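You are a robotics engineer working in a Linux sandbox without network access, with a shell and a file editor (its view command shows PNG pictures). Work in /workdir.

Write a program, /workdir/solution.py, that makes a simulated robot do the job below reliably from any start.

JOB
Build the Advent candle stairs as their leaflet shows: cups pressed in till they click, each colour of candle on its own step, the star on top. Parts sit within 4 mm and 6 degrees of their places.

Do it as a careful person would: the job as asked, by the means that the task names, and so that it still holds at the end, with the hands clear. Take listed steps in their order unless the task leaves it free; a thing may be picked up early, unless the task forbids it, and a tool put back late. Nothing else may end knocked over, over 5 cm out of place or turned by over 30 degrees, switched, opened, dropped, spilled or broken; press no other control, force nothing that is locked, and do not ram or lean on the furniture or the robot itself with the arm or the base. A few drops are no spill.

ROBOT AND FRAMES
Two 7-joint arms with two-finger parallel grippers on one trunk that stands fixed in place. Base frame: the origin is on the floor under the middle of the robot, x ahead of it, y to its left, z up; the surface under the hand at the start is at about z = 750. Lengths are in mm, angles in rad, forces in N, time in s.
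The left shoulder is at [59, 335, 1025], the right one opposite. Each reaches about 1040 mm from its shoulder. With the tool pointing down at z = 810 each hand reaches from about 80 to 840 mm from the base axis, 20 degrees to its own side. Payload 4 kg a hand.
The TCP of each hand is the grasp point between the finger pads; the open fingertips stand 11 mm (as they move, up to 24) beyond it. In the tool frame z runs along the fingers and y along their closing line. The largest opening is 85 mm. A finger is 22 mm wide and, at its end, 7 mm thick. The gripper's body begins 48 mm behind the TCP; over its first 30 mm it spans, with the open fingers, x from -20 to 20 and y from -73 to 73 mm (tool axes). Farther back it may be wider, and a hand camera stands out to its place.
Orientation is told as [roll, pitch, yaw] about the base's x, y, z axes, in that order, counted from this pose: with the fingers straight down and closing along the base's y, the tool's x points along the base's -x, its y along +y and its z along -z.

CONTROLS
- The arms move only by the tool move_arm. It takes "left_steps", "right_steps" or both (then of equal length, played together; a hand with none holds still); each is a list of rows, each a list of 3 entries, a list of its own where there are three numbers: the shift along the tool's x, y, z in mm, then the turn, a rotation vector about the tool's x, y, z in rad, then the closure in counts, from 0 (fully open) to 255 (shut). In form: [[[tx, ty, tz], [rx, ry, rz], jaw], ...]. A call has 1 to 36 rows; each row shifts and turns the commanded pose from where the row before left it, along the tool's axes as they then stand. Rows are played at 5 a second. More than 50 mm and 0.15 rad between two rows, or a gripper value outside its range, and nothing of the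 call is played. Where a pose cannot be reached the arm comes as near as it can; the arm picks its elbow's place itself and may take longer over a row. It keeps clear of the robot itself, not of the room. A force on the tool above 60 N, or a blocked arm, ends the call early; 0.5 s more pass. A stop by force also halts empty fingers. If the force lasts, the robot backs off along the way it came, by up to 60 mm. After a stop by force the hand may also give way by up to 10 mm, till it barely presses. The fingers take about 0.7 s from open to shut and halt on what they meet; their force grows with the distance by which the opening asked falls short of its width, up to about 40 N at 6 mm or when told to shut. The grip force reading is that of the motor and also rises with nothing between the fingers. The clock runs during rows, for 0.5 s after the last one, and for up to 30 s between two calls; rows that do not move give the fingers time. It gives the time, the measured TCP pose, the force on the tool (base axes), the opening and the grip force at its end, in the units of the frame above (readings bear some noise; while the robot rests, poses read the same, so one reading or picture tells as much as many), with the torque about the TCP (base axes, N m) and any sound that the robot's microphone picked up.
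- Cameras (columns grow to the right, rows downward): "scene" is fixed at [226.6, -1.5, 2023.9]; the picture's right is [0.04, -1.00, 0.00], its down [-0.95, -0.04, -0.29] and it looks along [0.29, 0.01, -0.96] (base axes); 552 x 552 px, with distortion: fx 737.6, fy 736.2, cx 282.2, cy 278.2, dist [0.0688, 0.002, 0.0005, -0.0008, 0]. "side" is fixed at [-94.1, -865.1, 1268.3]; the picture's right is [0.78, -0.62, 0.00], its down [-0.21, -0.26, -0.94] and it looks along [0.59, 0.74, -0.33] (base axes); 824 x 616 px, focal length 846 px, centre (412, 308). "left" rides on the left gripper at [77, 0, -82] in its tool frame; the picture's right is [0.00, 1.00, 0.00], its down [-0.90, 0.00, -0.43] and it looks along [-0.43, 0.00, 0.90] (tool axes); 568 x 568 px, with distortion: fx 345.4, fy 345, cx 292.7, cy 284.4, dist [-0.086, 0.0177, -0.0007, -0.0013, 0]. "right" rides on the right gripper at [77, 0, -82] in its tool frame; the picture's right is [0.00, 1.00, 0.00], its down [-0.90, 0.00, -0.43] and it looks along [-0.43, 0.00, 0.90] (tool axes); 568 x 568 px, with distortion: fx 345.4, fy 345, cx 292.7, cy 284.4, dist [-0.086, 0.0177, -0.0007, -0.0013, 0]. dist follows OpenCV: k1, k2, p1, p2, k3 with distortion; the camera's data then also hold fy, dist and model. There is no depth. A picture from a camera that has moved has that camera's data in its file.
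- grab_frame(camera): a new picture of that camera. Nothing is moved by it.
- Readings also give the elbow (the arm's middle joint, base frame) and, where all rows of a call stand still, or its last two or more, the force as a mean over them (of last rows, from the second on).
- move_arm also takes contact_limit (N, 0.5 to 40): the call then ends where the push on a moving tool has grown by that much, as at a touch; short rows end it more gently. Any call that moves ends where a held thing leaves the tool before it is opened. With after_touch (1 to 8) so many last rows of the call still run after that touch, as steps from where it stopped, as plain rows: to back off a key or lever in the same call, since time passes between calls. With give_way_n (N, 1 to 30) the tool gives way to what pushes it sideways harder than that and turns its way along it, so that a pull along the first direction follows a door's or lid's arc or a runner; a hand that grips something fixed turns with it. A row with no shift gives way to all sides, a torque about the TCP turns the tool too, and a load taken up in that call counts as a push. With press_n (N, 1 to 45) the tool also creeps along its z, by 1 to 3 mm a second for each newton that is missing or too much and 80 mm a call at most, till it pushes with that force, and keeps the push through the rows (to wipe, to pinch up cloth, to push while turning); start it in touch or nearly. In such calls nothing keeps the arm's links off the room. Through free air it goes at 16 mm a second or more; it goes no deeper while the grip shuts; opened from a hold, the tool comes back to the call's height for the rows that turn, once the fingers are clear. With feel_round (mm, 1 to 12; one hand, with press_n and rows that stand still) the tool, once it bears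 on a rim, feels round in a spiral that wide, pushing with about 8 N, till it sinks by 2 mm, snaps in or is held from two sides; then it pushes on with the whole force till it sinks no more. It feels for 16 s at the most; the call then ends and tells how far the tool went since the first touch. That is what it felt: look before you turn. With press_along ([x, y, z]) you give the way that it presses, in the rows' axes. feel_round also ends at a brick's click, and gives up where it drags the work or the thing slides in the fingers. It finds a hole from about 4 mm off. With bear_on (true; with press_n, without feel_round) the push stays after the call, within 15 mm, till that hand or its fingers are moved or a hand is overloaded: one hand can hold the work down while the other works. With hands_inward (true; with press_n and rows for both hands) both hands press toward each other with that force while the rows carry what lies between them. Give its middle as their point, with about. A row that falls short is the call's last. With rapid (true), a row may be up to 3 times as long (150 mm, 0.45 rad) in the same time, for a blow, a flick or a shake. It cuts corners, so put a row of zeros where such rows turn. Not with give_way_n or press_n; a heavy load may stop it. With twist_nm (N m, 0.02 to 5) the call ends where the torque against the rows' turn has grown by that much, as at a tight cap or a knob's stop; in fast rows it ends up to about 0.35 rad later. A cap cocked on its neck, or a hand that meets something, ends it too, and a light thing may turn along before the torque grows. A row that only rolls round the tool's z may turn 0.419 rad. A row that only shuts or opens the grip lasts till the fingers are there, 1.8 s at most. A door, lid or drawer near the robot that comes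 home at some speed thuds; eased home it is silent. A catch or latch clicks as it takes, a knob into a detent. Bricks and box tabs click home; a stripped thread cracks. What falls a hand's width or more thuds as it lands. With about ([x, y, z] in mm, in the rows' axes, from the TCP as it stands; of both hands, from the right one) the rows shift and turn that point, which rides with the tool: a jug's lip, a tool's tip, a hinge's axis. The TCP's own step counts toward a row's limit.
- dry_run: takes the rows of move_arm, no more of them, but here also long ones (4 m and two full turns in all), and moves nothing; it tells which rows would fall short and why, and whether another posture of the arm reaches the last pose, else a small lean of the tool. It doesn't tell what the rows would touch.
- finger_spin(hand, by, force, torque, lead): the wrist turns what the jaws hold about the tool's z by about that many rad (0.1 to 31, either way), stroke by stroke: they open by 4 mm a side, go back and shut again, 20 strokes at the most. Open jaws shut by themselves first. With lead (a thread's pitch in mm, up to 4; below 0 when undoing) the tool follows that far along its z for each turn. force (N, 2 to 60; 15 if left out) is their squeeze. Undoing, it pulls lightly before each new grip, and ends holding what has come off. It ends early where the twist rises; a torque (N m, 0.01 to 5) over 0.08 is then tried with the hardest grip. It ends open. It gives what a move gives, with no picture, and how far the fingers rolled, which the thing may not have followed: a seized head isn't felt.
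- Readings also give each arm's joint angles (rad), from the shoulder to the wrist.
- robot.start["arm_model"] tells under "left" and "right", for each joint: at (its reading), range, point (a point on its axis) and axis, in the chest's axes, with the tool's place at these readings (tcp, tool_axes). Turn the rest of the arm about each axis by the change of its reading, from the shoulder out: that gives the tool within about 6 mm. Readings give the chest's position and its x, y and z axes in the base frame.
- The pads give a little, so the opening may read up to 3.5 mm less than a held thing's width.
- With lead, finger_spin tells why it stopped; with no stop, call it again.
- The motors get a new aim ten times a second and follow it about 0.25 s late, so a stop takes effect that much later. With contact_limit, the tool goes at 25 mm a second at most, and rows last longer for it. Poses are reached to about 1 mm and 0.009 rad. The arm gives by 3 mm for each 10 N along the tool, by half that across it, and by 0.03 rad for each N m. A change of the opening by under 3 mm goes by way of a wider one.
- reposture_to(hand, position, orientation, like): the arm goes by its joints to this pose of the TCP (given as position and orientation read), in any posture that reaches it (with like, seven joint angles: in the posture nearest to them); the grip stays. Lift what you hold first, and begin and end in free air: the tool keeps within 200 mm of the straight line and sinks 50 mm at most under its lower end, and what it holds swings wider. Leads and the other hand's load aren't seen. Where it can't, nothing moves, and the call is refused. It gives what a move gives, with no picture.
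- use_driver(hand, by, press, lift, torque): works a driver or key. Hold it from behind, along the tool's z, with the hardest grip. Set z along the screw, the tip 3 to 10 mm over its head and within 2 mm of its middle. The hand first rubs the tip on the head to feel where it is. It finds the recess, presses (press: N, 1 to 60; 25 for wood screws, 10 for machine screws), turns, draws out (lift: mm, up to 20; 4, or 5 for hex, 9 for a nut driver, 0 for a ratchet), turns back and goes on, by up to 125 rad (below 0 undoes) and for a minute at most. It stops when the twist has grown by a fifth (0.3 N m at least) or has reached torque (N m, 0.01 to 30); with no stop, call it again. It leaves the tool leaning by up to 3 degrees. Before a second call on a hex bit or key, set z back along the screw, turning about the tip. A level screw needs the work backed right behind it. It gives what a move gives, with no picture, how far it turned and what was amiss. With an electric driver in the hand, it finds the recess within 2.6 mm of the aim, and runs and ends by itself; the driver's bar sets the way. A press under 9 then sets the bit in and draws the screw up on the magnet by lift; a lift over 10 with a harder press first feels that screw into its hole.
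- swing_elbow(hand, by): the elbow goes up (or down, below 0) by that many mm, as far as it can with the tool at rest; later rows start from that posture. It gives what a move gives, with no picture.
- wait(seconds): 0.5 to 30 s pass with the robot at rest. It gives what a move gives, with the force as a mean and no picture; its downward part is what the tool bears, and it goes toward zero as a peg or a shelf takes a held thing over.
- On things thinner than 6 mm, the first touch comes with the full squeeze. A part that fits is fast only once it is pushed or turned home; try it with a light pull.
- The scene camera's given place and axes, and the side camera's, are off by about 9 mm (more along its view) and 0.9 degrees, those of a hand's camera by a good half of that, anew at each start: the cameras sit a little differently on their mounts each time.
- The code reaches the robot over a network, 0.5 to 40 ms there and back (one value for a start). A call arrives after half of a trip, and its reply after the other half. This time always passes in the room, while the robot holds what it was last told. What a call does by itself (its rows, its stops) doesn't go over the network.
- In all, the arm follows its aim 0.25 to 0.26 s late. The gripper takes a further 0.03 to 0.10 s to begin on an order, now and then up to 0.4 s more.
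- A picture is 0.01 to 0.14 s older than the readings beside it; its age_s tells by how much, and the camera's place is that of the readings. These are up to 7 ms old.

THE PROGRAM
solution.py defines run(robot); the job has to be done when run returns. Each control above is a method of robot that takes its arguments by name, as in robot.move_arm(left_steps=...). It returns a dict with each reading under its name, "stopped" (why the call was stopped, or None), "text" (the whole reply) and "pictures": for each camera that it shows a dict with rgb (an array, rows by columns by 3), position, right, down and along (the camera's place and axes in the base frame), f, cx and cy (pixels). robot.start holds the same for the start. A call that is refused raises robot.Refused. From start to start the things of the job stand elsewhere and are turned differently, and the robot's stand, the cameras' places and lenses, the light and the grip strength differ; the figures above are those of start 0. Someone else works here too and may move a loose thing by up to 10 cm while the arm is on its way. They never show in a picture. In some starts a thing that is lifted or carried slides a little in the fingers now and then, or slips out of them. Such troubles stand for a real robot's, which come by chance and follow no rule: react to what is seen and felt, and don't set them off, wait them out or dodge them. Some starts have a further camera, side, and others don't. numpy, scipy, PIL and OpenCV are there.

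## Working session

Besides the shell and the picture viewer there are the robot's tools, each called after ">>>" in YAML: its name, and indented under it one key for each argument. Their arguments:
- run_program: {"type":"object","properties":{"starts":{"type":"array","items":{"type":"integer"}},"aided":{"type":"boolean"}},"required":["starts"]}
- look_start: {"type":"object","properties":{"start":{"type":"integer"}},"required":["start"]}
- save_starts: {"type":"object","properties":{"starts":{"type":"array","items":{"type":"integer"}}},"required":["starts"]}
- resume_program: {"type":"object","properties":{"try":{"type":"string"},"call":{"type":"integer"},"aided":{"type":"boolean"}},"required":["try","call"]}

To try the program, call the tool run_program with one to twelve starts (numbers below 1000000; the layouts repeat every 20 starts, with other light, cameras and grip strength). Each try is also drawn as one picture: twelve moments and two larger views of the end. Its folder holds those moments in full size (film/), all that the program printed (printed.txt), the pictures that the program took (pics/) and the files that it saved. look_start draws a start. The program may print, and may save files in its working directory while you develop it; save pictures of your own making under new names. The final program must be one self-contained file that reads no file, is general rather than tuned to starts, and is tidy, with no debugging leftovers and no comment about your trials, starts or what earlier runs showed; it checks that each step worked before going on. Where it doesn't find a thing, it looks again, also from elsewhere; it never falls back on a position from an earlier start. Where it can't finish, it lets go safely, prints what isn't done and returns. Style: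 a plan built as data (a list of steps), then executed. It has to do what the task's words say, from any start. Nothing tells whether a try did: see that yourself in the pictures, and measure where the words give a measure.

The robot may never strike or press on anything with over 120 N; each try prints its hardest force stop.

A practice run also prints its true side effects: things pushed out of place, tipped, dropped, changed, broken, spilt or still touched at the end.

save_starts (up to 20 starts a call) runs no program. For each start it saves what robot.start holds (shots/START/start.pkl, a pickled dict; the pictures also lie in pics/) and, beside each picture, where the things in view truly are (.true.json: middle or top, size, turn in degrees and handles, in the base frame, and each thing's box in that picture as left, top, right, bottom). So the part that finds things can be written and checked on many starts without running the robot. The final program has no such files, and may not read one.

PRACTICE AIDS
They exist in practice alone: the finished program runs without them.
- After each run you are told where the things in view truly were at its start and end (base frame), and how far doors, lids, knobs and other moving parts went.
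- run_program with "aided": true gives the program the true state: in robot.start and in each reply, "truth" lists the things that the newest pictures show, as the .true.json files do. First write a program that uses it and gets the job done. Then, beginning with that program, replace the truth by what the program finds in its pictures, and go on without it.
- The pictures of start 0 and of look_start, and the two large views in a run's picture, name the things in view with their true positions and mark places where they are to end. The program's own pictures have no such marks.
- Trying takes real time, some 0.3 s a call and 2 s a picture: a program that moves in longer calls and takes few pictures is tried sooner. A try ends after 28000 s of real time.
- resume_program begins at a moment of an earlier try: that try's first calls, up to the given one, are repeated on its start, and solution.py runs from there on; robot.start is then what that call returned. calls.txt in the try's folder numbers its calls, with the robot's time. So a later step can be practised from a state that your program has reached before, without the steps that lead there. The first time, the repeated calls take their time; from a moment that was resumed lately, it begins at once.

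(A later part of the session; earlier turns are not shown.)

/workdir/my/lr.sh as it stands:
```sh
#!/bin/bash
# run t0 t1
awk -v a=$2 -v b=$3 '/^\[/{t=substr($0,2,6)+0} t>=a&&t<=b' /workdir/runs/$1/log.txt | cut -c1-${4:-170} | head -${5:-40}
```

```bash
cd /workdir; cat src/e_arm.py src/f_plan.py
```

```text
# ---------------------------------------------------------------- the arms

DOWN = np.diag([-1.0, 1.0, -1.0])
ELBOW_UP = [-0.5, 0.4, -1.2, 1.5, 0.4, 1.6, 2.4]
JAW_COUNTS = {0.4: 255, 9.0: 230, 25.1: 180, 45.2: 120, 65.0: 60, 85.3: 0}
SHUT, WIDE = 0.4, 85.0
# How well it is known how a part sits in the fingers.
ASSUMED, DOUBTFUL, MEASURED = range(3)


def tool_pose(x, y, z, yaw):
    return upright(x, y, yaw, z) @ pose(axes=DOWN)


def onlooker_pose(point, yaw):
    """A pose from which the hand's camera sees a point from the side, at a safe distance."""
    return pose(point, turn(yaw * UP) @ turn([0, -0.52, 0]) @ DOWN) @ pose((48, 0, -179))


def lean_and_yaw(tool):
    """The tool's orientation as a yaw with the fingers down, followed by a lean (a rotation vector)."""
    lean = swing(-UP, tool[:3, 2])
    return lean, yaw_of(turn(-lean) @ tool[:3, :3] @ DOWN)


def rows_along(start, path, jaw, stride, sweep):
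    """The rows that lead through the poses of a path, each within stride mm and sweep rad."""
    rows = []
    for goal in path:
        shift, spin = goal[:3, 3] - start[:3, 3], turn_vector(start[:3, :3].T @ goal[:3, :3])
        count = 1 + int(max(np.linalg.norm(shift) / stride, np.linalg.norm(spin) / sweep))
        for index in range(count):
            axes = start[:3, :3] @ turn(spin * index / count)
            rows.append([(axes.T @ shift / count).tolist(), (spin / count).tolist(), jaw])
        start = goal
    return rows


class Hand:
    """An arm with its gripper and camera; load is the part that it holds, posed in the tool frame."""

    def __init__(self, robot, name, readings):
        self.robot, self.name, self.readings = robot, name, readings
        self.side = 1 if name == "left" else -1
        model = readings["arm_model"][name]
        chest = pose(readings["chest position"], np.transpose(readings["chest axes"]))
        joints = apply(chest, [*model["point"][1::2], model["tcp"]])
        self.shoulder = joints[0]
        self.upper_arm, self.forearm, self.length = np.linalg.norm(np.diff(joints, axis=0), axis=1)
        self.mount, self.table_chroma = pose(), None
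        self.jaw, self.load, self.grip, self.hold = 0, None, None, ASSUMED
        self.avoided, self.heard_click = [], False

    @property
    def pose(self):
        axes = Rotation.from_euler("xyz", self.readings[self.name + "_orientation"]).as_matrix()
        return pose(self.readings[self.name + "_position"], axes @ DOWN)

    @property
    def opening(self):
        return self.readings[self.name + "_gripper_width"]

    @property
    def held(self):
        """The load where it is now, in a list that is empty if there is none."""
        return [self.load.at(self.pose @ self.load.pose)] if self.load else []

    def station(self, x, y, z, yaw):
        """A pose with the fingers down, given for the left hand and mirrored for the right."""
        return tool_pose(x, self.side * y, z, self.side * yaw)

    def wrist(self, tool):
        """The arm's stretch, the wrist's bend and its roll (0 to 2 pi) at a tool pose, with the elbow up."""
        span = tool[:3, 3] - self.length * tool[:3, 2] - self.shoulder
        stretch, along = np.linalg.norm(span), unit(span)
        back = (stretch ** 2 + self.forearm ** 2 - self.upper_arm ** 2) / (2 * stretch)
        rise = turn(-0.3 * self.side * along) @ unit(UP - along * along[2])
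        elbow = tool[:3, :3].T @ (np.sqrt(max(self.forearm ** 2 - back ** 2, 0)) * rise - back * along)
        return stretch, angle(elbow, -UP), np.arctan2(elbow[1], elbow[0]) % (2 * np.pi)

    def strain(self, tool):
        """A cost that grows towards the arm's limits; infinite beyond them."""
        stretch, bend, roll = self.wrist(tool)
        margins = np.array([(self.upper_arm + self.forearm - 12 - stretch) / 70, (stretch - 265) / 70,
                            (bend - 0.25) / 0.4, (2.0 - bend) / 0.2, (np.pi - 0.25 - abs(roll - np.pi)) / 0.4])
        return np.inf if margins.min() < 0 else 3 * (np.maximum(1 - margins, 0) ** 2).sum() + stretch / 300

    def avoid(self, tool, cost=1.5):
        """Makes poses like this one dearer, so that a step that has to be repeated is done another way."""
        self.avoided.append((tool, cost))

    def reluctance(self, tool):
        return sum(cost for tried, cost in self.avoided
                   if np.linalg.norm((tool - tried)[:3, 3]) < 12 and np.linalg.norm((tool - tried)[:3, :3]) < 0.6)

    def winding(self, tool):
        """The tool's yaw, counted so that turning from one such yaw to another keeps off the wrist's stop."""
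        roll = self.wrist(tool)[2]
        if np.allclose(tool, self.pose):
            roll = np.pi - self.side * self.readings[self.name + "_joint angles"][6]
        span = tool[:3, 3] - self.length * tool[:3, 2] - self.shoulder
        about = np.arctan2(span[1], span[0]) + roll
        return about + wrapped(lean_and_yaw(tool)[1] - about)

    def reaches(self, path):
        for scale in (1, 1.5, 2, 3, 5, 8):
            rows = rows_along(self.pose, path, self.jaw, 45 * scale, 0.14 * scale)
            if len(rows) <= 36:
                break
        return "every row is in reach" in self.robot.dry_run(**{self.name + "_steps": rows[:36]})["text"]

    def note(self, reply):
        self.readings.update(reply)
        self.heard_click |= any(line.startswith("heard") and ("snap" in line or "click" in line)
                                for line in reply["text"].splitlines())
        if self.load and self.opening < self.grip.width - 5:
            kind, self.load = self.load.kind, None
            raise Trouble(f"the {kind} has slipped out of the {self.name} hand")

    def play(self, rows, **options):
        """Plays rows in as many calls as they need; tells whether they were stopped."""
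        for first in range(0, len(rows), 36):
            self.note(self.robot.move_arm(**{self.name + "_steps": rows[first:first + 36]}, **options))
            if self.readings["stopped"]:
                return True
        return False

    def rest(self, count):
        return [[[0, 0, 0], [0, 0, 0], self.jaw]] * count

    def move(self, path, stride=45):
        """Follows a path through free air and comes to rest."""
        rows = rows_along(self.pose, path, self.jaw, stride, 0.14) + self.rest(4 if stride > 20 else 1)
        if self.play(rows) or np.linalg.norm((self.pose - path[-1])[:3, 3]) > 12:
            raise Trouble(f"the {self.name} hand did not get where it was sent")

    def feel(self, goal, force, stride):
        """Moves to the goal unless it meets that force, and ends without pressing; tells whether it met it."""
        met = self.play(rows_along(self.pose, [goal], self.jaw, stride, 0.05) + self.rest(1), contact_limit=force)
        if not met and self.pose[2, 3] > goal[2, 3] + 3:
            self.play(rows_along(goal, [shifted(goal, (self.pose - goal)[2, 3] * UP)], self.jaw, 5, 0.05))
        return met

    def settle(self, goal, point):
        """Corrects a pose that is nearly reached, above all at one point of the tool."""
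        self.move([goal], 10)
        for _ in range(3):
            error = apply(goal, point) - apply(self.pose, point)
            if np.linalg.norm(error * [1, 1, 0.5]) < 0.6:
                break
            self.move([shifted(self.pose, 0.6 * error)], 10)

    def set_opening(self, opening):
        self.jaw = round(np.interp(opening, list(JAW_COUNTS), list(JAW_COUNTS.values())))

    def work_fingers(self, opening):
        self.set_opening(opening)
        self.play(self.rest(4))

    def straighten(self, goal):
        """Goes to a high pose by the joints, into the posture that the planning assumes; tells whether it did."""
        orientation = Rotation.from_matrix(goal[:3, :3] @ DOWN).as_euler("xyz")
        try:
            self.note(self.robot.reposture_to(hand=self.name, position=goal[:3, 3].tolist(),
                                              orientation=orientation.tolist(), like=ELBOW_UP))
        except self.robot.Refused:
            return False
        return True

    def look(self):
        view = View(self.robot.grab_frame(camera=self.name)["pictures"][self.name], self)
        if self.table_chroma is None:
            self.table_chroma = view.table_chroma()
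        return view


# ---------------------------------------------------------------- planning a move of a part

# A way to hold a part: the pads meet its axis at height, depth behind their tips; the tool is
# rolled about that axis and leans about its closing line.
Grip = namedtuple("Grip", "width opening height depth roll lean cost")
# Where a part is to go: its pose there, the socket if there is one, and how the part is turned in it.
Goal = namedtuple("Goal", "pose socket turn cost")
Transfer = namedtuple("Transfer", "cost hand grip stance hold goal")
# The fingertips start behind a part, or on top of it, and take it along the way.
Shove = namedtuple("Shove", "cost hand start way on_top")


def grips(kind, rough):
    """The ways to hold a part; rough ones serve only to bring it into the open or to turn it over."""
    for lean in np.radians(np.arange(-90, 91, 7.5)):
        cost = 4 * lean ** 2 + 2 * max(0.0, lean - 0.3)
        if kind == "cup":
            for opening in (44, 34):
                height = 17.4 + 8 * np.cos(lean) + 11 * abs(np.sin(lean))
                yield Grip(26, opening, height, 8, 0, lean, cost + (44 - opening) / 3)
            if rough and abs(lean) < 0.9:
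                yield Grip(38, 54, 15.4, 8, 0, np.pi + lean, cost + 6)
        elif kind == "candle":
            heights = (70, 55, 40) + (25, 10, 82) * rough if abs(lean) > 0.8 else (70,)
            for height, opening in itertools.product(heights, (36, 27)):
                yield Grip(20, opening, height, 18, 0, lean, cost + abs(70 - height) / 10 + (36 - opening) / 5)
            if abs(lean) < 0.3:
                yield Grip(20, 30, 83, 7, 0, lean, cost + 6)
        else:
            yield Grip(12, 30, 68, 18, 0, lean, cost)
            for height in (60, 40) + (15,) * rough if abs(lean) > 0.5 else ():
                yield Grip(12, 21, height, 9, 0, lean, cost + 4 + (60 - height) / 10)
            yield Grip(57, 70, 67.3, 10, np.pi / 2, lean, cost + 5)
            if abs(lean) > 0.75:
                yield Grip(35, 48, 32, 10, np.pi / 2, lean, cost + 5)
            if rough and abs(lean) > 1.2:
                yield Grip(18, 32, 14, 10, np.pi / 2, lean, cost + 5)


def stances(part):
    """The poses that describe a part equally well; a round part that is tilted gets a level y axis."""
    frame, count = part.pose, 2
    if is_round(part.kind, part.tilt):
        count = 24
    elif part.kind != "star":
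        across = unit(np.cross(UP, frame[:3, 2]))
        frame = pose(frame[:3, 3], np.c_[np.cross(across, frame[:3, 2]), across, frame[:3, 2]])
    return [frame @ upright(0, 0, 2 * np.pi * index / count, 0) for index in range(count)]


def grasp_pose(kind, stance, grip):
    """The tool's pose for a grip, raised so that the fingertips stay above what the part rests on."""
    tip = fingertip(grip.width)
    axes = turn([0, 0, grip.roll]) @ turn([0, grip.lean, 0]) @ DOWN
    tool = stance @ pose((0, 0, grip.height), axes) @ pose((0, 0, grip.depth - tip))
    floor = apply(stance, np.vstack(SHAPES[kind].solids))[:, 2].min()
    lowest = apply(tool, box((-11, 11), (-grip.width / 2, grip.width / 2), (tip,)))[:, 2].min()
    return shifted(tool, UP * max(0.0, floor + 1.5 - lowest))


def socket_goals(scene, sockets):
    return [Goal(scene.seat(socket) @ upright(0, 0, yaw, 0), socket, yaw, 0) for socket in sockets
            for yaw in np.linspace(0, 2 * np.pi, 2 if socket.kind == "star" else 24, endpoint=False)]


def open_places(scene, part):
    """Three roomy places on the table in front of the robot, near the part if there are such."""
    usable = (scene.area > 70) & (np.abs(GROUND[..., 0] - 440) < 150) & (np.abs(GROUND[..., 1]) < 380)
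    places = GROUND[::3, ::3][usable[::3, ::3]]
    places = np.c_[places, np.full(len(places), TABLE + 10)]
    room = np.min([thing.distance(places) for thing in scene.known(part) + scene.clutter], 0)
    merit = np.minimum(room, 75) - 0.05 * np.linalg.norm(places - part.middle, axis=1)
    for _ in range(3):
        best = places[merit.argmax()]
        merit[np.linalg.norm(places - best, axis=1) < 110] = -np.inf
        yield best[:2]


def body(opening, load=None):
    """Points on the hand and on its load, in the tool frame."""
    points = hand_skin(round(opening))
    return np.vstack([points, apply(load.pose, part_skin(load.kind))]) if load else points


def raised(scene, tool, points):
    """The tool's pose, lifted until the points that ride with it pass over everything but the leaflets."""
    return shifted(tool, UP * max(0.0, scene.level - apply(tool, points)[:, 2].min()))


def route(scene, hand, start, goal, points, level=False):
    """The poses of a way that goes straight up, then across, and ends raised above the goal.

    On a level route the tool gives up its lean before it goes across.
    """
    def gap(tool):
        return min([leaflet.distance(apply(tool, points)).min() for leaflet in scene.leaflets], default=np.inf)

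    first, last = raised(scene, start, points), raised(scene, goal, points)
    stops = [np.r_[tool[:3, 3], lean_and_yaw(tool)[0], hand.winding(at)] for tool, at in ((first, start), (last, last))]
    if level:
        stops[1:1] = [stop * [1, 1, 1, 0.2, 0.2, 0.2, 1] for stop in stops]
    between = []
    for a, b in zip(stops, stops[1:]):
        count = 1 + int(max(np.linalg.norm((b - a)[:3]) / 90, np.linalg.norm((b - a)[3:]) / 0.4))
        between += list(np.linspace(a, b, count + 1)[1:])
    wanted = min(30, gap(first), gap(last))
    path = [first]
    for values in between[:-1]:
        tool = raised(scene, pose(values[:3], turn(values[3:6]) @ turn(values[6] * UP) @ DOWN), points)
        while gap(tool) < wanted and tool[0, 3] > 300:
            tool = shifted(tool, [-10, 0, 0])
        path.append(tool)
    return path + [last]


class Planner:
    """Chooses the hand, the grip and the turn at either end of a part's move."""

    def __init__(self, scene, hands, part):
        self.scene, self.hands, self.part = scene, hands, part
        self.crowdings = {}

    def cost_at(self, hand, tool, openings, load):
        """The cost of coming down to a pose with a load, or of lifting it from there."""
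        cost = 4 * angle(tool[:3, 2], -UP) ** 2 + hand.strain(tool) + hand.reluctance(tool)
        if cost < np.inf:
            cost += hand.strain(raised(self.scene, tool, body(openings[0], load)))
        if cost < np.inf:
            key = (openings, tool.round(2).tobytes())
            if key not in self.crowdings:
                self.crowdings[key] = self.scene.crowding(apply(tool, hand_skin(*openings)), self.part)
            cost += self.crowdings[key]
        return cost

    def placings(self, hand, grip, hold, goals):
        """The goals that the hand can serve, as (cost, goal, the tool's winding), the best first."""
        options = []
        for goal in goals:
            tool = goal.pose @ inverse(hold)
            cost = goal.cost + self.cost_at(hand, tool, (grip.width, grip.width + 10), self.part.at(hold))
            if cost < np.inf:
                options.append((cost, goal, hand.winding(tool)))
        return sorted(options, key=lambda option: option[0])

    def transfers(self, goals, count, frame=None):
        """The best ways to pick the part up, where it is or else at frame, and bring it to one of the goals."""
        found, kind = [], self.part.kind
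        for grip in sorted(grips(kind, not all(goal.socket for goal in goals)), key=lambda grip: grip.cost):
            if not goals or len(found) >= count and grip.cost + 5 > found[count - 1].cost:
                break
            for hand in self.hands:
                placings = {}
                for stance in stances(self.part if frame is None else self.part.at(frame)):
                    tool = grasp_pose(kind, stance, grip)
                    hold = inverse(tool) @ stance
                    cost = grip.cost + self.cost_at(hand, tool, (grip.width, grip.opening), self.part.at(hold))
                    key = (hold.round(1) + 0).tobytes()
                    if cost < np.inf and key not in placings:
                        placings[key] = self.placings(hand, grip, hold, goals)
                    if cost < np.inf and placings[key]:
                        winding = hand.winding(tool)
                        extra, goal = min(((other + 0.3 * abs(there - winding), goal) for other, goal, there in placings[key]),
                                          key=lambda option: option[0])
                        found.append(Transfer(cost + extra, hand, grip, stance, hold, goal))
            found.sort(key=lambda transfer: transfer.cost)
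        return found[:count]

    def goal_lists(self, sockets):
        """Lists of goals for the part: the first of the sockets, then the others, then places on the table.

        A place on the table costs as much as the move from there to a socket would.
        """
        kind = self.part.kind
        yield socket_goals(self.scene, sockets[:1])
        yield socket_goals(self.scene, sockets[1:])
        onward = socket_goals(self.scene, sockets)[::1 if kind == "star" else 3]
        for tilt in RESTING_TILTS[kind]:
            goals = []
            for place, azimuth in itertools.product(open_places(self.scene, self.part), np.arange(8) * np.pi / 4):
                frame = resting(kind, tilt, azimuth, *place)
                if azimuth == 0 or not is_round(kind, tilt):
                    cost = min([60] + [transfer.cost for transfer in self.transfers(onward, 1, frame)])
                goals += [Goal(frame @ upright(0, 0, roll, 0), None, 0, cost) for roll in (0, np.pi)]
            yield goals

    def tightness(self, frame):
        """How crowded the fingers would be round the part at that pose, at best, with the tool about upright."""
        kind, costs = self.part.kind, [50]
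        for grip, stance in itertools.product(grips(kind, True), stances(self.part.at(frame))):
            tool = grasp_pose(kind, stance, grip)
            if angle(tool[:3, 2], -UP) < 0.1:
                costs.append(self.scene.crowding(apply(tool, hand_skin(grip.width, grip.opening)), self.part))
        return min(costs)

    def shoves(self):
        """Ways to bring the part out of a tight place with shut fingers, the best first."""
        part, found = self.part, []
        surface = apply(part.pose, part_skin(part.kind))
        headings = np.arctan2(part.pose[1, 2], part.pose[0, 2]) + np.arange(16) * np.pi / 8

        def room(shift):
            return np.min([thing.distance(surface + shift) for thing in self.scene.known(part) + self.scene.clutter], 0)

        for heading, length in itertools.product(headings, (20, 35, 50, 70, 95, 130, 180)):
            ahead, aside, _ = turn(heading * UP).T
            way, shares = length * ahead, np.linspace(0, 1, 2 + length // 25)
            if (min(room(share * way).min() for share in shares) < min(room(0).min(), 0) - 2
                    or self.scene.area[nearest_cell(part.middle + way)] < 50):
                continue
            after = shifted(part.pose, way)
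            if room(way).min() > 2:
                tilt = min(RESTING_TILTS[part.kind], key=lambda tilt: abs(tilt - part.tilt))
                after = resting(part.kind, tilt, headings[0], *(part.middle + way)[:2])
            outcome = self.tightness(after) - 0.3 * np.minimum(room(way), 30).mean() + length / 40
            behind = part.middle + (((surface - part.middle) @ ahead).min() - 16) * ahead
            spots = [(np.r_[behind[:2], surface[:, 2].min() + 4], False)]
            if part.kind == "star" and abs(part.pose[2, 1]) > 0.98:
                spots.append((apply(part.pose, (0, 0, 48)) + 7 * UP, True))
            if part.kind == "candle" and abs(ahead @ part.pose[:3, 2]) > 0.97:
                spots += [(apply(part.pose, (0, 0, height)) + 11 * UP, True) for height in (14, 42, 72)]
            for (spot, on_top), hand, offset, quarter in itertools.product(spots, self.hands, (-3, 0, 3), range(4)):
                start = tool_pose(*spot + offset * aside + fingertip(SHUT) * UP, heading + quarter * np.pi / 2)
                cost = max(self.cost_at(hand, shifted(start, share * way), (SHUT,), None) for share in shares[::-1])
                cost += 10 * sum(np.linalg.norm(start[:3, 3] - earlier) < 15 for earlier in self.scene.shoved)
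                if cost < np.inf:
                    found.append(Shove(cost + outcome + 0.2 * abs(offset) - 3 * on_top, hand, start, way, on_top))
        return sorted(found, key=lambda shove: shove.cost)

    def path(self, transfer):
        """The whole way of a transfer, from where the hand is."""
        hand, grip = transfer.hand, transfer.grip
        pick, place = (frame @ inverse(transfer.hold) for frame in (transfer.stance, transfer.goal.pose))
        return [*route(self.scene, hand, hand.pose, pick, body(grip.opening)), pick,
                *route(self.scene, hand, pick, place, body(grip.width, self.part.at(transfer.hold))), place]
```

```bash
cd /workdir; cat src/g_job.py
```

```text
# ---------------------------------------------------------------- the job

# Poses of the left hand as (x, y, z, yaw); the right hand takes their mirror images.
PARKED = (360, 590, 1100, 1.4)
SHOWING = (520, 0, 980, 1.45)
OVERVIEW = [(370, 300, 1120, 0.3), (370, 90, 1120, 0.0), (530, 200, 1100, 0.1)]
FURTHER_VIEWS = [(330, 500, 1100, 1.1), (560, 440, 1080, 1.6), (560, 40, 1080, 1.3), (330, 130, 1080, 2.2)]
VARIATIONS = [(0, 0, 0, 0), (30, -25, -25, 0.15), (-20, 25, -15, -0.15)]
ROUND_THE_HOLDER = [(-10, 60, 980, 0.0), (-50, 70, 930, 1.0), (-60, 70, 950, 2.0)]
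# Offsets, across and along the fingers' closing line, at which a part is tried in its socket.
PROBES = [(0, 0), (0, 0), (2, 0), (-2, 0), (0, 1.5), (0, -1.5)]
TOUCH = 4.0
CLICK_FORCES = (16.0, 28.0, 38.0)
ATTEMPTS = 16


def describe(step):
    kind, colour, index = step
    return f"{colour + ' ' if colour else ''}{kind} on step {index + 1}"


class Job:
    def __init__(self, robot):
        readings = dict(robot.start)
        self.robot, self.scene = robot, Scene()
        self.hands = [Hand(robot, name, readings) for name in ("left", "right")]
        self.calibrated, self.in_doubt = False, True
        self.offsets = itertools.cycle(np.array(VARIATIONS))

    # ------------------------------------------------------------ getting about

    def way(self, hand, goal, opening=None, onward=()):
        """A route to the safe height above the goal that is in reach, as are the onward poses; else None."""
        points = body(opening or hand.opening, hand.load)
        for level in (False, True):
            path = route(self.scene, hand, hand.pose, goal, points, level)
            if hand.reaches([*path, *onward]):
                return path
        return None

    def follow(self, hand, path, opening=None):
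        """Goes along a route; an empty hand takes the opening on its way."""
        if not path:
            raise Trouble(f"the {hand.name} hand has no way to where it is needed")
        if path[0][2, 3] > hand.pose[2, 3] + 3:
            hand.move([shifted(hand.pose, min(24, path[0][2, 3] - hand.pose[2, 3]) * UP), path[0]], 22)
        if opening and not hand.load:
            hand.set_opening(opening)
        hand.move(path[1:])

    def travel(self, hand, goal, opening=None):
        self.follow(hand, self.way(hand, goal, opening), opening)

    def park(self, hand):
        home = hand.station(*PARKED)
        if np.linalg.norm((hand.pose - home)[:3, 3]) < 15:
            return
        path = self.way(hand, home, WIDE)
        if not path:
            x, y, z = hand.pose[:3, 3]
            high = tool_pose(min(x, 450), y, max(z, 1100), lean_and_yaw(hand.pose)[1])
            hand.play(rows_along(hand.pose, [shifted(hand.pose, (high[2, 3] - z) * UP), high], hand.jaw, 30, 0.1))
            if hand.straighten(home):
                return
        self.follow(hand, path or self.way(hand, home, WIDE), WIDE)

    def other(self, hand):
        return next(other for other in self.hands if other is not hand)

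    def make_way_for(self, hand):
        self.park(self.other(hand))

    def back_off(self):
        """Brings both hands up and aside, in their usual posture."""
        for hand in sorted(self.hands, key=lambda hand: hand.pose[2, 3]):
            hand.play(rows_along(hand.pose, [raised(self.scene, hand.pose, body(hand.opening, hand.load))], hand.jaw, 20, 1))
            self.park(hand)
            hand.straighten(hand.station(*PARKED))

    # ------------------------------------------------------------ looking

    def views_from(self, stations):
        """Pictures from the poses that stations(hand) gives, as far as they are in reach."""
        views = []
        for hand in self.hands:
            for goal in stations(hand):
                points = body(WIDE, hand.load)
                roomy = self.scene.crowding(apply(raised(self.scene, goal, points), points)) < 1
                path = roomy and self.way(hand, goal, WIDE)
                if path:
                    self.follow(hand, path, WIDE)
                    views.append(hand.look())
            self.park(hand)
        return views

    def calibrate_cameras(self, views):
        """Finds out how the cameras sit on the hands, from views of the holder from all round."""
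        def adjust(holder, views, reach):
            seen = [(view, tracked(holder, [view], [], reach, 8)) for view in views]
            seen = [(view, alone) for view, alone in seen if support(alone, [view]) > 0.5]
            if len({view.hand for view, _ in seen}) < 2:
                raise Trouble("the holder is not in view of both hands")
            good, alone = map(list, zip(*seen))
            return calibrate(good, calibrate(good, [holder], [], alone), [])[0], good

        for hand in self.hands:
            hand.mount = pose()
        found = [(find_fixture("holder", [view], [], 5), view) for view in views[1::len(OVERVIEW)] + views[2::len(OVERVIEW)]]
        found = [(support(holder, [view]), holder) for holder, view in found if holder]
        if not found:
            raise Trouble("the holder is not in view")
        holder = max(found, key=lambda pair: pair[0])[1]
        holder = adjust(holder.at(upright(*holder.pose[:2, 3], yaw_of(holder.pose))), views, 24)[0]
        self.scene.leaflets = find_leaflets(views)
        x, y = holder.pose[:2, 3]
        close = self.views_from(lambda hand: [hand.station(x + dx, hand.side * y + dy, z, yaw)
                                              for dx, dy, z, yaw in ROUND_THE_HOLDER])
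        holder, good = adjust(holder, views + close, 8)
        if sum(view in good and support(holder, [view]) > 0.5 for view in close) < len(close) - 1:
            raise Trouble("the views of the holder do not agree")
        self.scene.fixtures, self.scene.leaflets, self.calibrated = {"holder": holder}, [], True

    def survey(self, step):
        """Looks the table over, and from further places if a part is not seen."""
        self.back_off()
        offset = next(self.offsets)
        views = self.views_from(lambda hand: [hand.station(*station + offset) for station in OVERVIEW])
        if not self.calibrated:
            self.calibrate_cameras(views)
        held = [part for hand in self.hands for part in hand.held]
        self.scene.read(views, held)
        if self.scene.missing(held) or "holder" not in self.scene.fixtures:
            views += self.views_from(lambda hand: [hand.station(*station + offset) for station in FURTHER_VIEWS])
            self.scene.read(views, held)
        for kind, colour in self.scene.missing(held).elements():
            self.examine(Thing(kind, pose(), colour), views)
        if not self.has_all_for(step):
            raise Trouble(f"what is needed for the {describe(step)} is not in view")
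        self.in_doubt = False

    def examine(self, wanted, views):
        """Takes close looks at likely places, for a part that may lean on something."""
        for spot in self.scene.new_spots(wanted, views):
            hand = self.hands[int(spot[1] < 0)]
            ring_round = [hand.station(spot[0] - 15 * np.cos(yaw), hand.side * spot[1] - 15 * np.sin(yaw), 0, yaw)
                          for yaw in (0.3, 1.3, 2.3, 3.3)]
            close = self.views_from(lambda other: ring_round if other is hand else [])
            known = self.scene.known()
            if len(close) > 1:
                part = max((find(wanted, spot, close, known) for find in (find_resting, find_leaning)),
                           key=lambda part: likelihood(part, close, known))
                if likelihood(part, close, known) - 0.05 * self.scene.doubts(part) > CONVINCING:
                    self.scene.parts.append(part)
                    self.scene.clutter = find_clutter(views, self.scene.known())
                    return
            self.scene.examined.append(spot)

    def see_fixture(self, kind, view, others=()):
        if view.takes_in(self.scene.fixtures[kind]) and not self.scene.follow(kind, [view], others):
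            raise Trouble(f"the {kind} is no longer there")

    def see_again(self, hand, part):
        """Finds the part that the hand is heading for in a new picture, if that takes it in."""
        views, scene = [hand.look()], self.scene
        if part.seat:
            self.see_fixture(part.seat.fixture, views[0])
        if not views[0].takes_in(part):
            return
        others = scene.known(part)
        if part.seat:
            again = refined(part, views, others, [0.7, 0.7, 0.2, 0.015, 0.015, 0], (3, 2))
        else:
            again = searched(part, views, others, [part.pose], lattice((8, 1), (8, 1), (0, 1)) @ part.pose[:3, :3])[0]
            again = refined(again, views, others, [2, 2, 0, 0, 0, 0 if is_round(part.kind, part.tilt) else 0.1], (5, 3, 2))
        if (evidence if part.seat else likelihood)(again, views, others) < CONVINCING - 0.05:
            scene.refuted.append(part.middle)
            raise Trouble(f"the {part.kind} is not where it was seen")
        part.pose = again.pose

    def see_load(self, hand, socket, adjust=True):
        """Checks the held part and the fixture below it in a new picture; tells whether the part is clear."""
        view, load = hand.look(), hand.load
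        views = [view.relative_to(hand.pose)]
        others = [part.at(inverse(hand.pose) @ part.pose) for part in self.scene.parts]
        down = -UP @ hand.held[0].pose[:3, :3]
        kept = refined(load, views, others, [0.5, 0.4, 0.6, 0.008, 0.012, 0.004], (3, 2))
        slid = searched(load, views, others, [load.pose], np.arange(-8, 26, 0.4)[:, None] * down)[0]
        slid = refined(slid, views, others, [0.8, 0.4, 1.5, 0.008, 0.025, 0.004], (4, 3, 2))
        gain = support(slid, views, others, down) - support(kept, views, others, down)
        if np.linalg.norm(slid.middle - kept.middle) > 1.5 and gain > (0.12 if adjust else 0.2):
            hand.load = kept = slid
        elif adjust:
            hand.load = kept
        if socket:
            self.see_fixture(socket.fixture, view, hand.held)
        return support(kept, views, others) > CONVINCING

    def measure_load(self, hand):
        """Shows the held part to the other hand's camera, to find out how it sits in the fingers."""
        onlooker = self.other(hand)
        self.make_way_for(hand)
        self.travel(hand, hand.station(*SHOWING))
        views = [hand.look().relative_to(hand.pose)]
        for yaw in (-0.3, 0.1):
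            path = self.way(onlooker, onlooker_pose(hand.held[0].middle, onlooker.side * yaw), WIDE)
            if path:
                self.follow(onlooker, path, WIDE)
                views.append(onlooker.look().relative_to(hand.pose))
        self.park(onlooker)
        load, fingers = hand.load, [Thing("gripper", pose(), shape=gripper_in_view(round(hand.opening, 1)))]
        frames = [nudged(load.pose, np.r_[0, 0, 0, 0, swivel, 0], (0, 0, hand.grip.height))
                  for swivel in lattice((1.0, 0.05))[:, 0]]
        shifts = (lattice((15, 1.5), (0, 1), (20, 1.5)) + [0, 0, 8]) @ load.pose[:3, :3]
        trials = [refined(trial, views, fingers, [3, 0.2, 3, 0.003, 0.08, 0.003], (5, 3, 2, 2))
                  for trial in [load, *searched(load, views, fingers, frames, shifts, keep=5)]]
        best = max(trials, key=lambda trial: support(trial, views, fingers) + 0.04 * (trial is trials[0]))
        if support(best, views, fingers) > CONVINCING:
            hand.load = best
        hand.hold = MEASURED

    # ------------------------------------------------------------ handling

    def plan_transfer(self, parts, sockets):
        """One of the parts with a way to move it, which is None if the fingers get round none of them."""
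        for part in parts:
            planner = Planner(self.scene, self.hands, part)
            for goals in planner.goal_lists(sockets):
                for transfer in planner.transfers(goals, 12):
                    self.make_way_for(transfer.hand)
                    if transfer.hand.reaches(planner.path(transfer)):
                        return part, transfer
        return parts[0], None

    def plan_placing(self, hand, sockets):
        planner = Planner(self.scene, self.hands, hand.held[0])
        self.make_way_for(hand)
        for goals in planner.goal_lists(sockets):
            options = planner.placings(hand, hand.grip, hand.load.pose, goals)
            options.sort(key=lambda option: option[0] + 0.3 * abs(option[2] - hand.winding(hand.pose)))
            for _, goal, _ in options[:8]:
                tool = goal.pose @ inverse(hand.load.pose)
                if self.way(hand, tool, onward=[tool]):
                    return goal
        raise Trouble(f"there is no way to put the {hand.load.kind} down")

    def pick(self, part, transfer):
        """Grips a part; tells whether it did, or needs a new plan."""
        hand, grip, planned = transfer.hand, transfer.grip, part.pose

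        def stance():
            return part.pose @ inverse(planned) @ transfer.stance

        def grasp():
            return stance() @ inverse(transfer.hold)

        aim = grasp()
        hand.avoid(aim)
        self.travel(hand, aim, grip.opening)
        self.see_again(hand, part)
        if np.linalg.norm((grasp() - aim)[:3, 3]) > 8 or not hand.reaches([grasp()]):
            return False
        if hand.feel(shifted(grasp(), 3 * UP), TOUCH + 1, 12):
            hand.avoid(aim, np.inf)
            raise Trouble(f"the hand met something on its way to the {part.kind}")
        self.see_again(hand, part)
        hand.settle(grasp(), (0, 0, fingertip(grip.width)))
        hold = inverse(hand.pose) @ stance()
        hand.work_fingers(SHUT)
        if not -4 < hand.opening - grip.width < 2.5:
            hand.work_fingers(grip.opening)
            raise Trouble(f"the fingers did not close on the {part.kind} as they should")
        pinch, across = (0, 0, grip.height), hold[:3, :3] @ turn([0, 0, grip.roll])[:, 1]
        centring = np.r_[0, -apply(hold, pinch)[1], 0, swing(across, [0, 1, 0])]
        hand.load, hand.grip = Thing(part.kind, nudged(hold, centring, pinch), part.colour), grip
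        hand.hold = DOUBTFUL if part.kind == "star" else ASSUMED
        self.scene.parts.remove(part)
        return True

    def release(self, hand):
        """Opens the fingers, draws them back and lifts the hand clear; gives the part as it was left."""
        (part,), hand.load = hand.held, None
        self.scene.parts.append(part)
        hand.work_fingers(hand.grip.width + 10)
        back = hand.pose @ pose((0, 0, -35))
        hand.move([back, raised(self.scene, back, body(hand.opening))], 22)
        return part

    def set_down(self, hand, goal):
        tool = goal.pose @ inverse(hand.load.pose)
        self.travel(hand, tool)
        self.see_load(hand, None, False)
        drop = apply(hand.pose @ hand.load.pose, part_skin(hand.load.kind))[:, 2].min() - TABLE
        if not hand.feel(shifted(hand.pose, (8 - drop) * UP), TOUCH, 12):
            hand.feel(shifted(hand.pose, -25 * UP), TOUCH - 1, 1.5)
        self.release(hand)
        self.in_doubt = True

    def insert(self, hand, goal):
        """Brings the load into a socket and presses it home, unless what it sees there calls for a new plan."""
        socket = goal.socket

        def seat():
            return self.scene.seat(socket) @ upright(0, 0, goal.turn, 0)

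        def tool_at(height, offset=(0, 0)):
            tool = seat() @ inverse(hand.load.pose)
            return shifted(tool, turn(lean_and_yaw(tool)[1] * UP) @ [*offset, height])

        def height():
            return hand.held[0].pose[2, 3] - seat()[2, 3]

        planned = tool_at(0)
        self.travel(hand, planned)
        if not self.see_load(hand, socket, hand.hold != MEASURED) and hand.hold != MEASURED:
            hand.hold = DOUBTFUL
            return
        hand.avoid(planned)
        if (np.linalg.norm((tool_at(0) - planned)[:3]) > 8 or angle(tool_at(0)[:3, 2], planned[:3, 2]) > 0.1
                or not hand.reaches([tool_at(0)])):
            return
        if hand.feel(tool_at(socket.depth + 6), TOUCH + 1, 12):
            raise Trouble(f"the {socket.kind} met something above the {socket.fixture}")
        hand.heard_click = False
        for offset in PROBES:
            self.see_load(hand, socket, False)
            hand.settle(tool_at(socket.depth + 3, offset), hand.load.pose[:3, 3])
            hand.feel(shifted(hand.pose, -height() * UP), TOUCH, 1.5)
            if height() < socket.depth - 2.5 and self.press_home(hand, socket, height):
                break
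            hand.move([shifted(hand.pose, (socket.depth + 6 - height()) * UP)], 6)
        else:
            hand.hold = DOUBTFUL
            raise Trouble(f"the {socket.kind} does not go into the {socket.fixture}")
        part = self.release(hand)
        part.pose, part.seat = seat(), socket
        self.see_again(hand, part)

    def press_home(self, hand, socket, height):
        """Pushes a part that has entered its socket all the way in; a cup in the holder has to click."""
        def push(force):
            return hand.feel(shifted(hand.pose, -(max(height(), 0) + 4 + 0.8 * force) * UP), force, 1.5)

        if socket[:2] != ("holder", "cup"):
            return push(2 * TOUCH) and -6 < height() < socket.depth / 2
        for force in CLICK_FORCES:
            if not hand.heard_click:
                push(force)
        if hand.heard_click:
            self.scene.clicked.add(socket)
        return hand.heard_click

    def press_again(self, hand, socket):
        """Makes sure of a cup that sits all the way down in the holder, where it may have clicked already."""
        hand.heard_click = False
        self.press_home(hand, socket, lambda: 0)
        self.scene.clicked.add(socket)
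        self.release(hand).seat = socket

    def shove(self, part):
        """Brings a part that the fingers cannot get round into the open."""
        for _, hand, start, way, on_top in [] if part.seat else Planner(self.scene, self.hands, part).shoves()[:12]:
            self.make_way_for(hand)
            if self.way(hand, start, SHUT, [start, shifted(start, way)]):
                break
        else:
            raise Trouble(f"there is no way to take hold of the {part.kind}")
        self.scene.shoved.append(start[:3, 3])
        self.travel(hand, start, SHUT)
        if hand.feel(shifted(start, 5 * UP), TOUCH + 1, 12):
            raise Trouble(f"the hand met something on its way to the {part.kind}")
        hand.settle(start, (0, 0, fingertip(SHUT)))
        if on_top:
            rows = hand.rest(6) + rows_along(start, [shifted(start, way)], hand.jaw, 4, 1) + hand.rest(2)
            hand.play(rows, press_n=TOUCH)
        else:
            hand.feel(shifted(start, way), TOUCH + 1, 3)
        self.in_doubt = True

    # ------------------------------------------------------------ the steps

    def candidates(self, step):
        """The parts that could serve a step: one in or over its socket, or else the free ones, from the low end on."""
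        kind, colour, index = step
        socket, along = holder_socket(kind, index), self.scene.fixtures["holder"].pose[:3, 0]
        parts = [part for part in self.scene.parts if (part.kind, part.colour) == (kind, colour)]
        there = [part for part in parts if part.seat == socket or part in self.scene.lying_over(socket)]
        free = [part for part in parts if part.seat not in self.scene.clicked]
        return there or sorted(free, key=lambda part: part.middle @ along)

    def is_done(self, step):
        kind, colour, index = step
        part = self.scene.part_in(holder_socket(kind, index))
        return (bool(part) and part.colour == colour and self.scene.is_home(part)
                and (kind != "cup" or part.seat in self.scene.clicked))

    def has_all_for(self, step):
        return "holder" in self.scene.fixtures and bool(self.candidates(step) or any(hand.load for hand in self.hands))

    def advance(self, step):
        """Does the next thing that brings a step nearer to being done."""
        socket, goal = holder_socket(step[0], step[2]), None
        hand = next((hand for hand in self.hands if hand.load), None)
        if not hand:
            part, transfer = self.plan_transfer(self.candidates(step), [socket, *self.scene.spare_sockets(socket.kind)])
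            if not transfer:
                return self.shove(part)
            if not self.pick(part, transfer):
                return None
            hand, goal = transfer.hand, transfer.goal
            if part.seat == socket and socket.kind == "cup" and self.scene.is_home(part):
                return self.press_again(hand, socket)
        if hand.hold == DOUBTFUL and (not goal or goal.socket):
            self.measure_load(hand)
            goal = None
        if not goal:
            fits = (hand.load.kind, hand.load.colour) == step[:2] and self.scene.is_free(socket)
            goal = self.plan_placing(hand, [socket] * fits + self.scene.spare_sockets(hand.load.kind))
        return self.insert(hand, goal) if goal.socket else self.set_down(hand, goal)

    def carry_out(self, step):
        """Works at a step until it is seen to be done; tells whether it is."""
        for hand in self.hands:
            hand.avoided.clear()
        for _ in range(ATTEMPTS):
            try:
                if self.in_doubt or not self.has_all_for(step):
                    self.survey(step)
                if not self.is_done(step):
                    self.advance(step)
                if self.is_done(step) and not self.in_doubt:
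                    return True
            except (Trouble, self.robot.Refused) as trouble:
                print(f"{describe(step)}: {trouble}")
                self.in_doubt = True
        return False

    def let_go(self):
        """Puts down whatever is still held, and brings the hands clear."""
        for hand in self.hands:
            try:
                if hand.load:
                    self.set_down(hand, self.plan_placing(hand, []))
                self.park(hand)
            except (Trouble, self.robot.Refused) as trouble:
                print(f"clearing up: {trouble}")


def run(robot):
    job = Job(robot)
    finished = all(job.carry_out(step) for step in PLAN)
    if finished:
        job.in_doubt = True
        finished = all(job.carry_out(step) for step in PLAN)
    job.let_go()
    if finished:
        print("The candle stairs are built.")
    else:
        print("Not done:", ", ".join(describe(step) for step in PLAN if not job.is_done(step)) or "the last check")
```

```bash
cd /workdir; cat my/t2.py; cat my/off.py | head -60; ls runs | tail -20; my/lr.sh 015_start74 600 2000 170 40
```

```text
exec(open('/workdir/my/off.py').read())
def setup(run,a,b,clicked=4,first=True):
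    hands,V=loadc(run); st=pickle.load(open(f"shots/{int(run.split('start')[1])%20}/start.pkl",'rb'))
    H=[Hand(None,n,st) for n in('left','right')]; sc=Scene(); sc.clicked={holder_socket('cup',i) for i in range(clicked)}
    sc.fixtures={t.kind:t for v in V[a:b+1] for t in true_things(v.truth) if t.kind=='holder'}
    if first:
        c=sc.clicked; sc.clicked=set(); sc.read(V[0:6],[]); sc.clicked=c
    sc.read(V[a:b+1],[]); return H,V,sc
def show(t):
    a=t.stance@inverse(t.hold); print('  ',t.hand.name,round(t.cost,1),t.grip.width,t.grip.opening,round(t.grip.height),'lean',round(np.degrees(t.grip.lean)),t.goal.socket[:3] if t.goal.socket else (t.goal.pose[:3,3],np.degrees(angle(t.goal.pose[:3,2],UP)).round()))
def plans(H,sc,part,sock):
    P=Planner(sc,H,part); t0=time.time()
    for goals in P.goal_lists([sock,*sc.spare_sockets(part.kind)]):
        T=P.transfers(goals,12)
        for t in T[:2]: show(t)
        if T: break
    else:
        for s in P.shoves()[:4]: print('   shove',s.hand.name,round(s.cost,1),s.start[:3,3],s.way,s.on_top)
    print('   cpu',round(time.time()-t0))
import sys,pickle,json,glob,time,os
import numpy as np
np.set_printoptions(precision=2,suppress=True,linewidth=170)
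for f in sorted(glob.glob('/workdir/src/*.py')): exec(compile(open(f).read(),f,'exec'))
DOWN_=np.diag([-1.,1.,-1.])
class FH:
    def __init__(s,n): s.name=n; s.mount=np.eye(4)
class Lazy:
    def __init__(s,shots,hands): s.shots=shots; s.hands=hands; s.c={}
    def __len__(s): return len(s.shots)
    def __getitem__(s,i):
        if isinstance(i,slice): return [s[k] for k in range(*i.indices(len(s)))]
        if i not in s.c:
            tag,cam,r,L=s.shots[i]; h=s.hands[cam]
            h.pose=pose(L[cam+'_position'],Rotation.from_euler('xyz',L[cam+'_orientation']).as_matrix()@DOWN_); h.opening=L[cam+'_gripper_width']
            v=View(r['pictures'][cam],h); v.tag=tag; v.truth=r.get('truth'); v.raw=r['pictures'][cam]['rgb']
            if len(s.c)>40: s.c.clear()
            s.c[i]=v
        return s.c[i]
def load(run,hands=None):
    hands=hands or {n:FH(n) for n in('left','right')}
    return hands,Lazy(pickle.load(open(f'/workdir/runs/{run}/shots.pkl','rb')),hands)
KIND={'stepped holder':('holder',0),'cup block':('cup block',0),'candle block':('candle block',90),'star block':('star block',90),'candle cup':('cup',0),'advent candle':('candle',0),'wooden star':('star',0)}
def true_things(T):
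    out=[]
    for t in T:
        if t['name'] in KIND and t['tilt']<5:
            k,o=KIND[t['name']]; out.append(Thing(k,upright(*t['centre'][:2],np.radians(t['yaw']+o),t['centre'][2]-t['size'][2]/2)))
    return out
def start_truth(s):
    T=[]
    for c in('scene','left','right','side'):
        for t in json.load(open(f'/workdir/shots/{s%20}/pics/000_{c}.true.json'))['things']:
            if not any(u['name']==t['name'] and u['centre']==t['centre'] for u in T): T.append(t)
    return T
def draw(v,things,scale=1,crop=None,grip=False,gamma=.7):
    im=cv2.resize((255*(np.clip(v.rgb,0,255)/255.)**gamma).astype(np.uint8),None,fx=scale,fy=scale,interpolation=cv2.INTER_CUBIC)
    for t in things:
        _,px,_=v.contour(t,[o for o in things if o is not t])
        for p in px: cv2.circle(im,tuple(np.round(((p+.5)*scale-.5)*8).astype(int)),6,(255,0,255),-1,cv2.LINE_AA,3)
    if grip:
        for s in v.gripper.shape.solids:
            cv2.polylines(im,[cv2.convexHull(((v.pixels(apply(v.tool,s))+.5)*scale).astype(np.int32))],True,(0,255,255),1)
    if crop is not None:
        x0,y0,x1,y1=[int(c*scale) for c in crop]; P=int(400*scale); im=cv2.copyMakeBorder(im,P,P,P,P,0)[y0+P:y1+P,x0+P:x1+P].copy()
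    return im
def around(v,t,half): 
    c=v.pixels(t.middle).round(); return (c[0]-half,c[1]-half,c[0]+half,c[1]+half)
def sheet(ims,cols,out='/workdir/my/t.png'):
    h=max(i.shape[0] for i in ims);w=max(i.shape[1] for i in ims)
    ims=[cv2.copyMakeBorder(i,0,h-i.shape[0],0,w-i.shape[1],0) for i in ims]
    while len(ims)%cols: ims.append(np.zeros_like(ims[0]))
    cv2.imwrite(out,np.vstack([np.hstack(ims[i:i+cols]) for i in range(0,len(ims),cols)])[...,::-1])
def label(im,s): cv2.putText(im,s,(3,13),0,.45,(255,255,0),1); return im
def bundle(hands,views,things,others=(),reaches=(14,10,6,4,3,2,2),dz=False):
    names=list(hands)
    def unpack(x):
        mounts={n:hands[n].mount@pose(x[6*i:6*i+3],turn(x[6*i+3:6*i+6])) for i,n in enumerate(names)}
        o=6*len(names)
        return mounts,[t.at(nudged(t.pose,[x[o+3*i],x[o+3*i+1],0,0,0,x[o+3*i+2]])) for i,t in enumerate(things)]
013_start108
013_start110
013_start111
013_start116
014_start63
014_start64
014_start66
014_start74
014_start80
014_start81
014_start85
014_start89
015_start74
015_start80
015_start82
015_start83
015_start85
015_start87
015_start92
015_start95
[ 601.6]    feel 5.0 stop=False left [-0.42 -1.1  -0.65] F[1.3, -0.3, 0.7] w36.1 
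[ 601.6]   again #68 candle d[ 0.16 -0.52  0.04] ev 0.72 err [ 0.32 -0.16 -0.08] tilt 0.1/0 cpu 0.1
[ 602.6]    settle [ 0.53  0.01 -0.11]
[ 604.4]    fingers 0.4 20.0 22.6
[ 610.0]   load #69 d[ 0.06  0.45 -0.25] r[-0.3  -0.11  0.  ] sup 0.73 err [-0.04  0.14  0.16] tilt 0.2/0 | seat d[-0.22  0.5   0.  ] sup 0.80 cpu 0.3
[ 614.6]    feel 5.0 stop=False left [ 1.81  0.71 -1.06] F[-0.4, 0.4, -0.3] w20.0 bottom [542.02  38.71 829.06]
[ 614.6]   load #70 d[0. 0. 0.] r[0. 0. 0.] sup 0.70 err [-0.14 -0.26  0.06] tilt 0.2/0 | seat d[-0.05  0.22  0.  ] sup 0.74 cpu 0.2
[ 617.6]    settle [ 0.23 -0.51  0.24]
[ 621.6]    feel 4.0 stop=False left [-0.7   1.4  -0.76] F[-0.4, -0.1, -0.5] w20.0 bottom [544.02  38.8  802.76]
[ 623.2]    feel 8.0 stop=True left [  0.     0.2  -10.66] F[-0.3, 0.4, -0.3] w20.0 bottom [544.02  38.6  802.26]
[ 624.7]    fingers 30 29.4 0.0
[ 626.9]   again #71 candle d[ 0.72 -0.54  0.  ] ev 0.73 err [0.04 0.19 0.  ] tilt 0.3/0 cpu 0.2
[ 626.9] PLAN blue at [515.7  228.93 808.1 ] tilt 1 -> ('holder', 'candle', 3) left cost 7.0 w20/36 h70 lean 7 yaw 2.54->2.49 cpu 2.1
[ 634.2]   again #72 candle d[-0.9  -0.26 -0.04] ev 0.78 err [-0.34  0.69  0.06] tilt 0.8/0 cpu 0.2
[ 639.6]    feel 5.0 stop=False left [-0.31 -1.36  0.79] F[0.3, -0.1, -0.5] w36.3 
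[ 639.6]   again #73 candle d[ 0.04  0.22 -0.03] ev 0.86 err [-0.25  1.1   0.03] tilt 0.7/0 cpu 0.1
[ 640.7]    settle [-0.24  0.27 -0.24]
[ 642.4]    fingers 0.4 19.2 22.9
[ 647.7]   load #74 d[ 0.52  0.02 -0.08] r[-0.48  0.33 -0.02] sup 0.68 err [-0.27  0.89  0.69] tilt 0.7/1 | seat d[ 0.61 -0.14  0.  ] sup 0.79 cpu 0.2
[ 652.2]    feel 5.0 stop=False left [-0.87 -0.37  0.82] F[1.1, -0.1, -1.1] w19.2 bottom [526.17  83.72 839.18]
[ 652.2]   load #75 d[0. 0. 0.] r[0. 0. 0.] sup 0.64 err [0.24 0.76 0.18] tilt 0.1/0 | seat d[-0.28 -0.09  0.  ] sup 0.77 cpu 0.3
[ 653.4]    settle [-0.01  0.35  0.12]
[ 657.3]    feel 4.0 stop=False left [ 0.5  -0.6  -0.58] F[0.0, -0.2, 0.4] w19.2 bottom [524.63  83.58 814.58]
[ 658.9]    feel 8.0 stop=True left [  0.1   -0.2  -10.48] F[-0.2, 0.4, 0.1] w19.2 bottom [524.47  83.82 814.08]
[ 660.5]    fingers 30 30.5 0.1
[ 662.6]   again #76 candle d[ 0.73  0.13 -0.01] ev 0.75 err [ 0.53  0.52 -0.01] tilt 0.4/0 cpu 0.2
[ 662.6] PLAN star at [ 439.5  -215.91  808.18] tilt 0 -> ('holder', 'star', 4) left cost 8.6 w12/30 h68 lean 15 yaw 1.63->1.97 cpu 0.3
[ 666.1]   again #77 star d[-0.07  0.05 -0.01] ev 0.65 err [0.53 0.4  0.17] tilt 0.4/0 cpu 0.1
[ 671.9]    feel 5.0 stop=False left [-1.2  -1.32 -1.75] F[-0.5, -0.5, -0.1] w30.5 
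[ 671.9]   again #78 star d[-0.38  0.   -0.03] ev 0.53 err [0.23 0.17 0.15] tilt 0.4/0 cpu 0.1
[ 675.8]    settle [0.63 0.51 0.56]
[ 677.3]    fingers 0.4 12.1 22.7
[ 680.2] DROP star at [ 439.01 -214.16  984.55] step 1/4
[ 680.2]    move_arm ['heard: thud']
[ 681.8]    fingers 18 17.4 0.1
[ 683.3] PRINT star on step 5: the star has slipped out of the left hand
[ 718.6] READ 6 views to #84 cpu 11.9 leaflets 3 {'holder': ([544.0, 39.0], 0.72), 'star block': ([480.0, -214.0], 0.69), 'candle block': ([464.0, 246.0], 0.76), 'cup blo
[ 718.6]      cup ('holder', 0) t0 0.61; cup ('holder', 1) t0 0.62; cup ('holder', 2) t0 0.64; cup ('holder', 3) t0 0.60; red ('holder', 0) t1 0.70; yellow ('holder', 1) 
[ 761.4] READ 14 views to #92 cpu 17.1 leaflets 3 {'holder': ([544.0, 39.0], 0.73), 'star block': ([480.0, -214.0], 0.66), 'candle block': ([464.0, 246.0], 0.76), 'cup bl
[ 761.4]      cup ('holder', 0) t0 0.60; cup ('holder', 1) t0 0.60; cup ('holder', 2) t0 0.62; cup ('holder', 3) t0 0.61; red ('holder', 0) t1 0.71; yellow ('holder', 1) 
```

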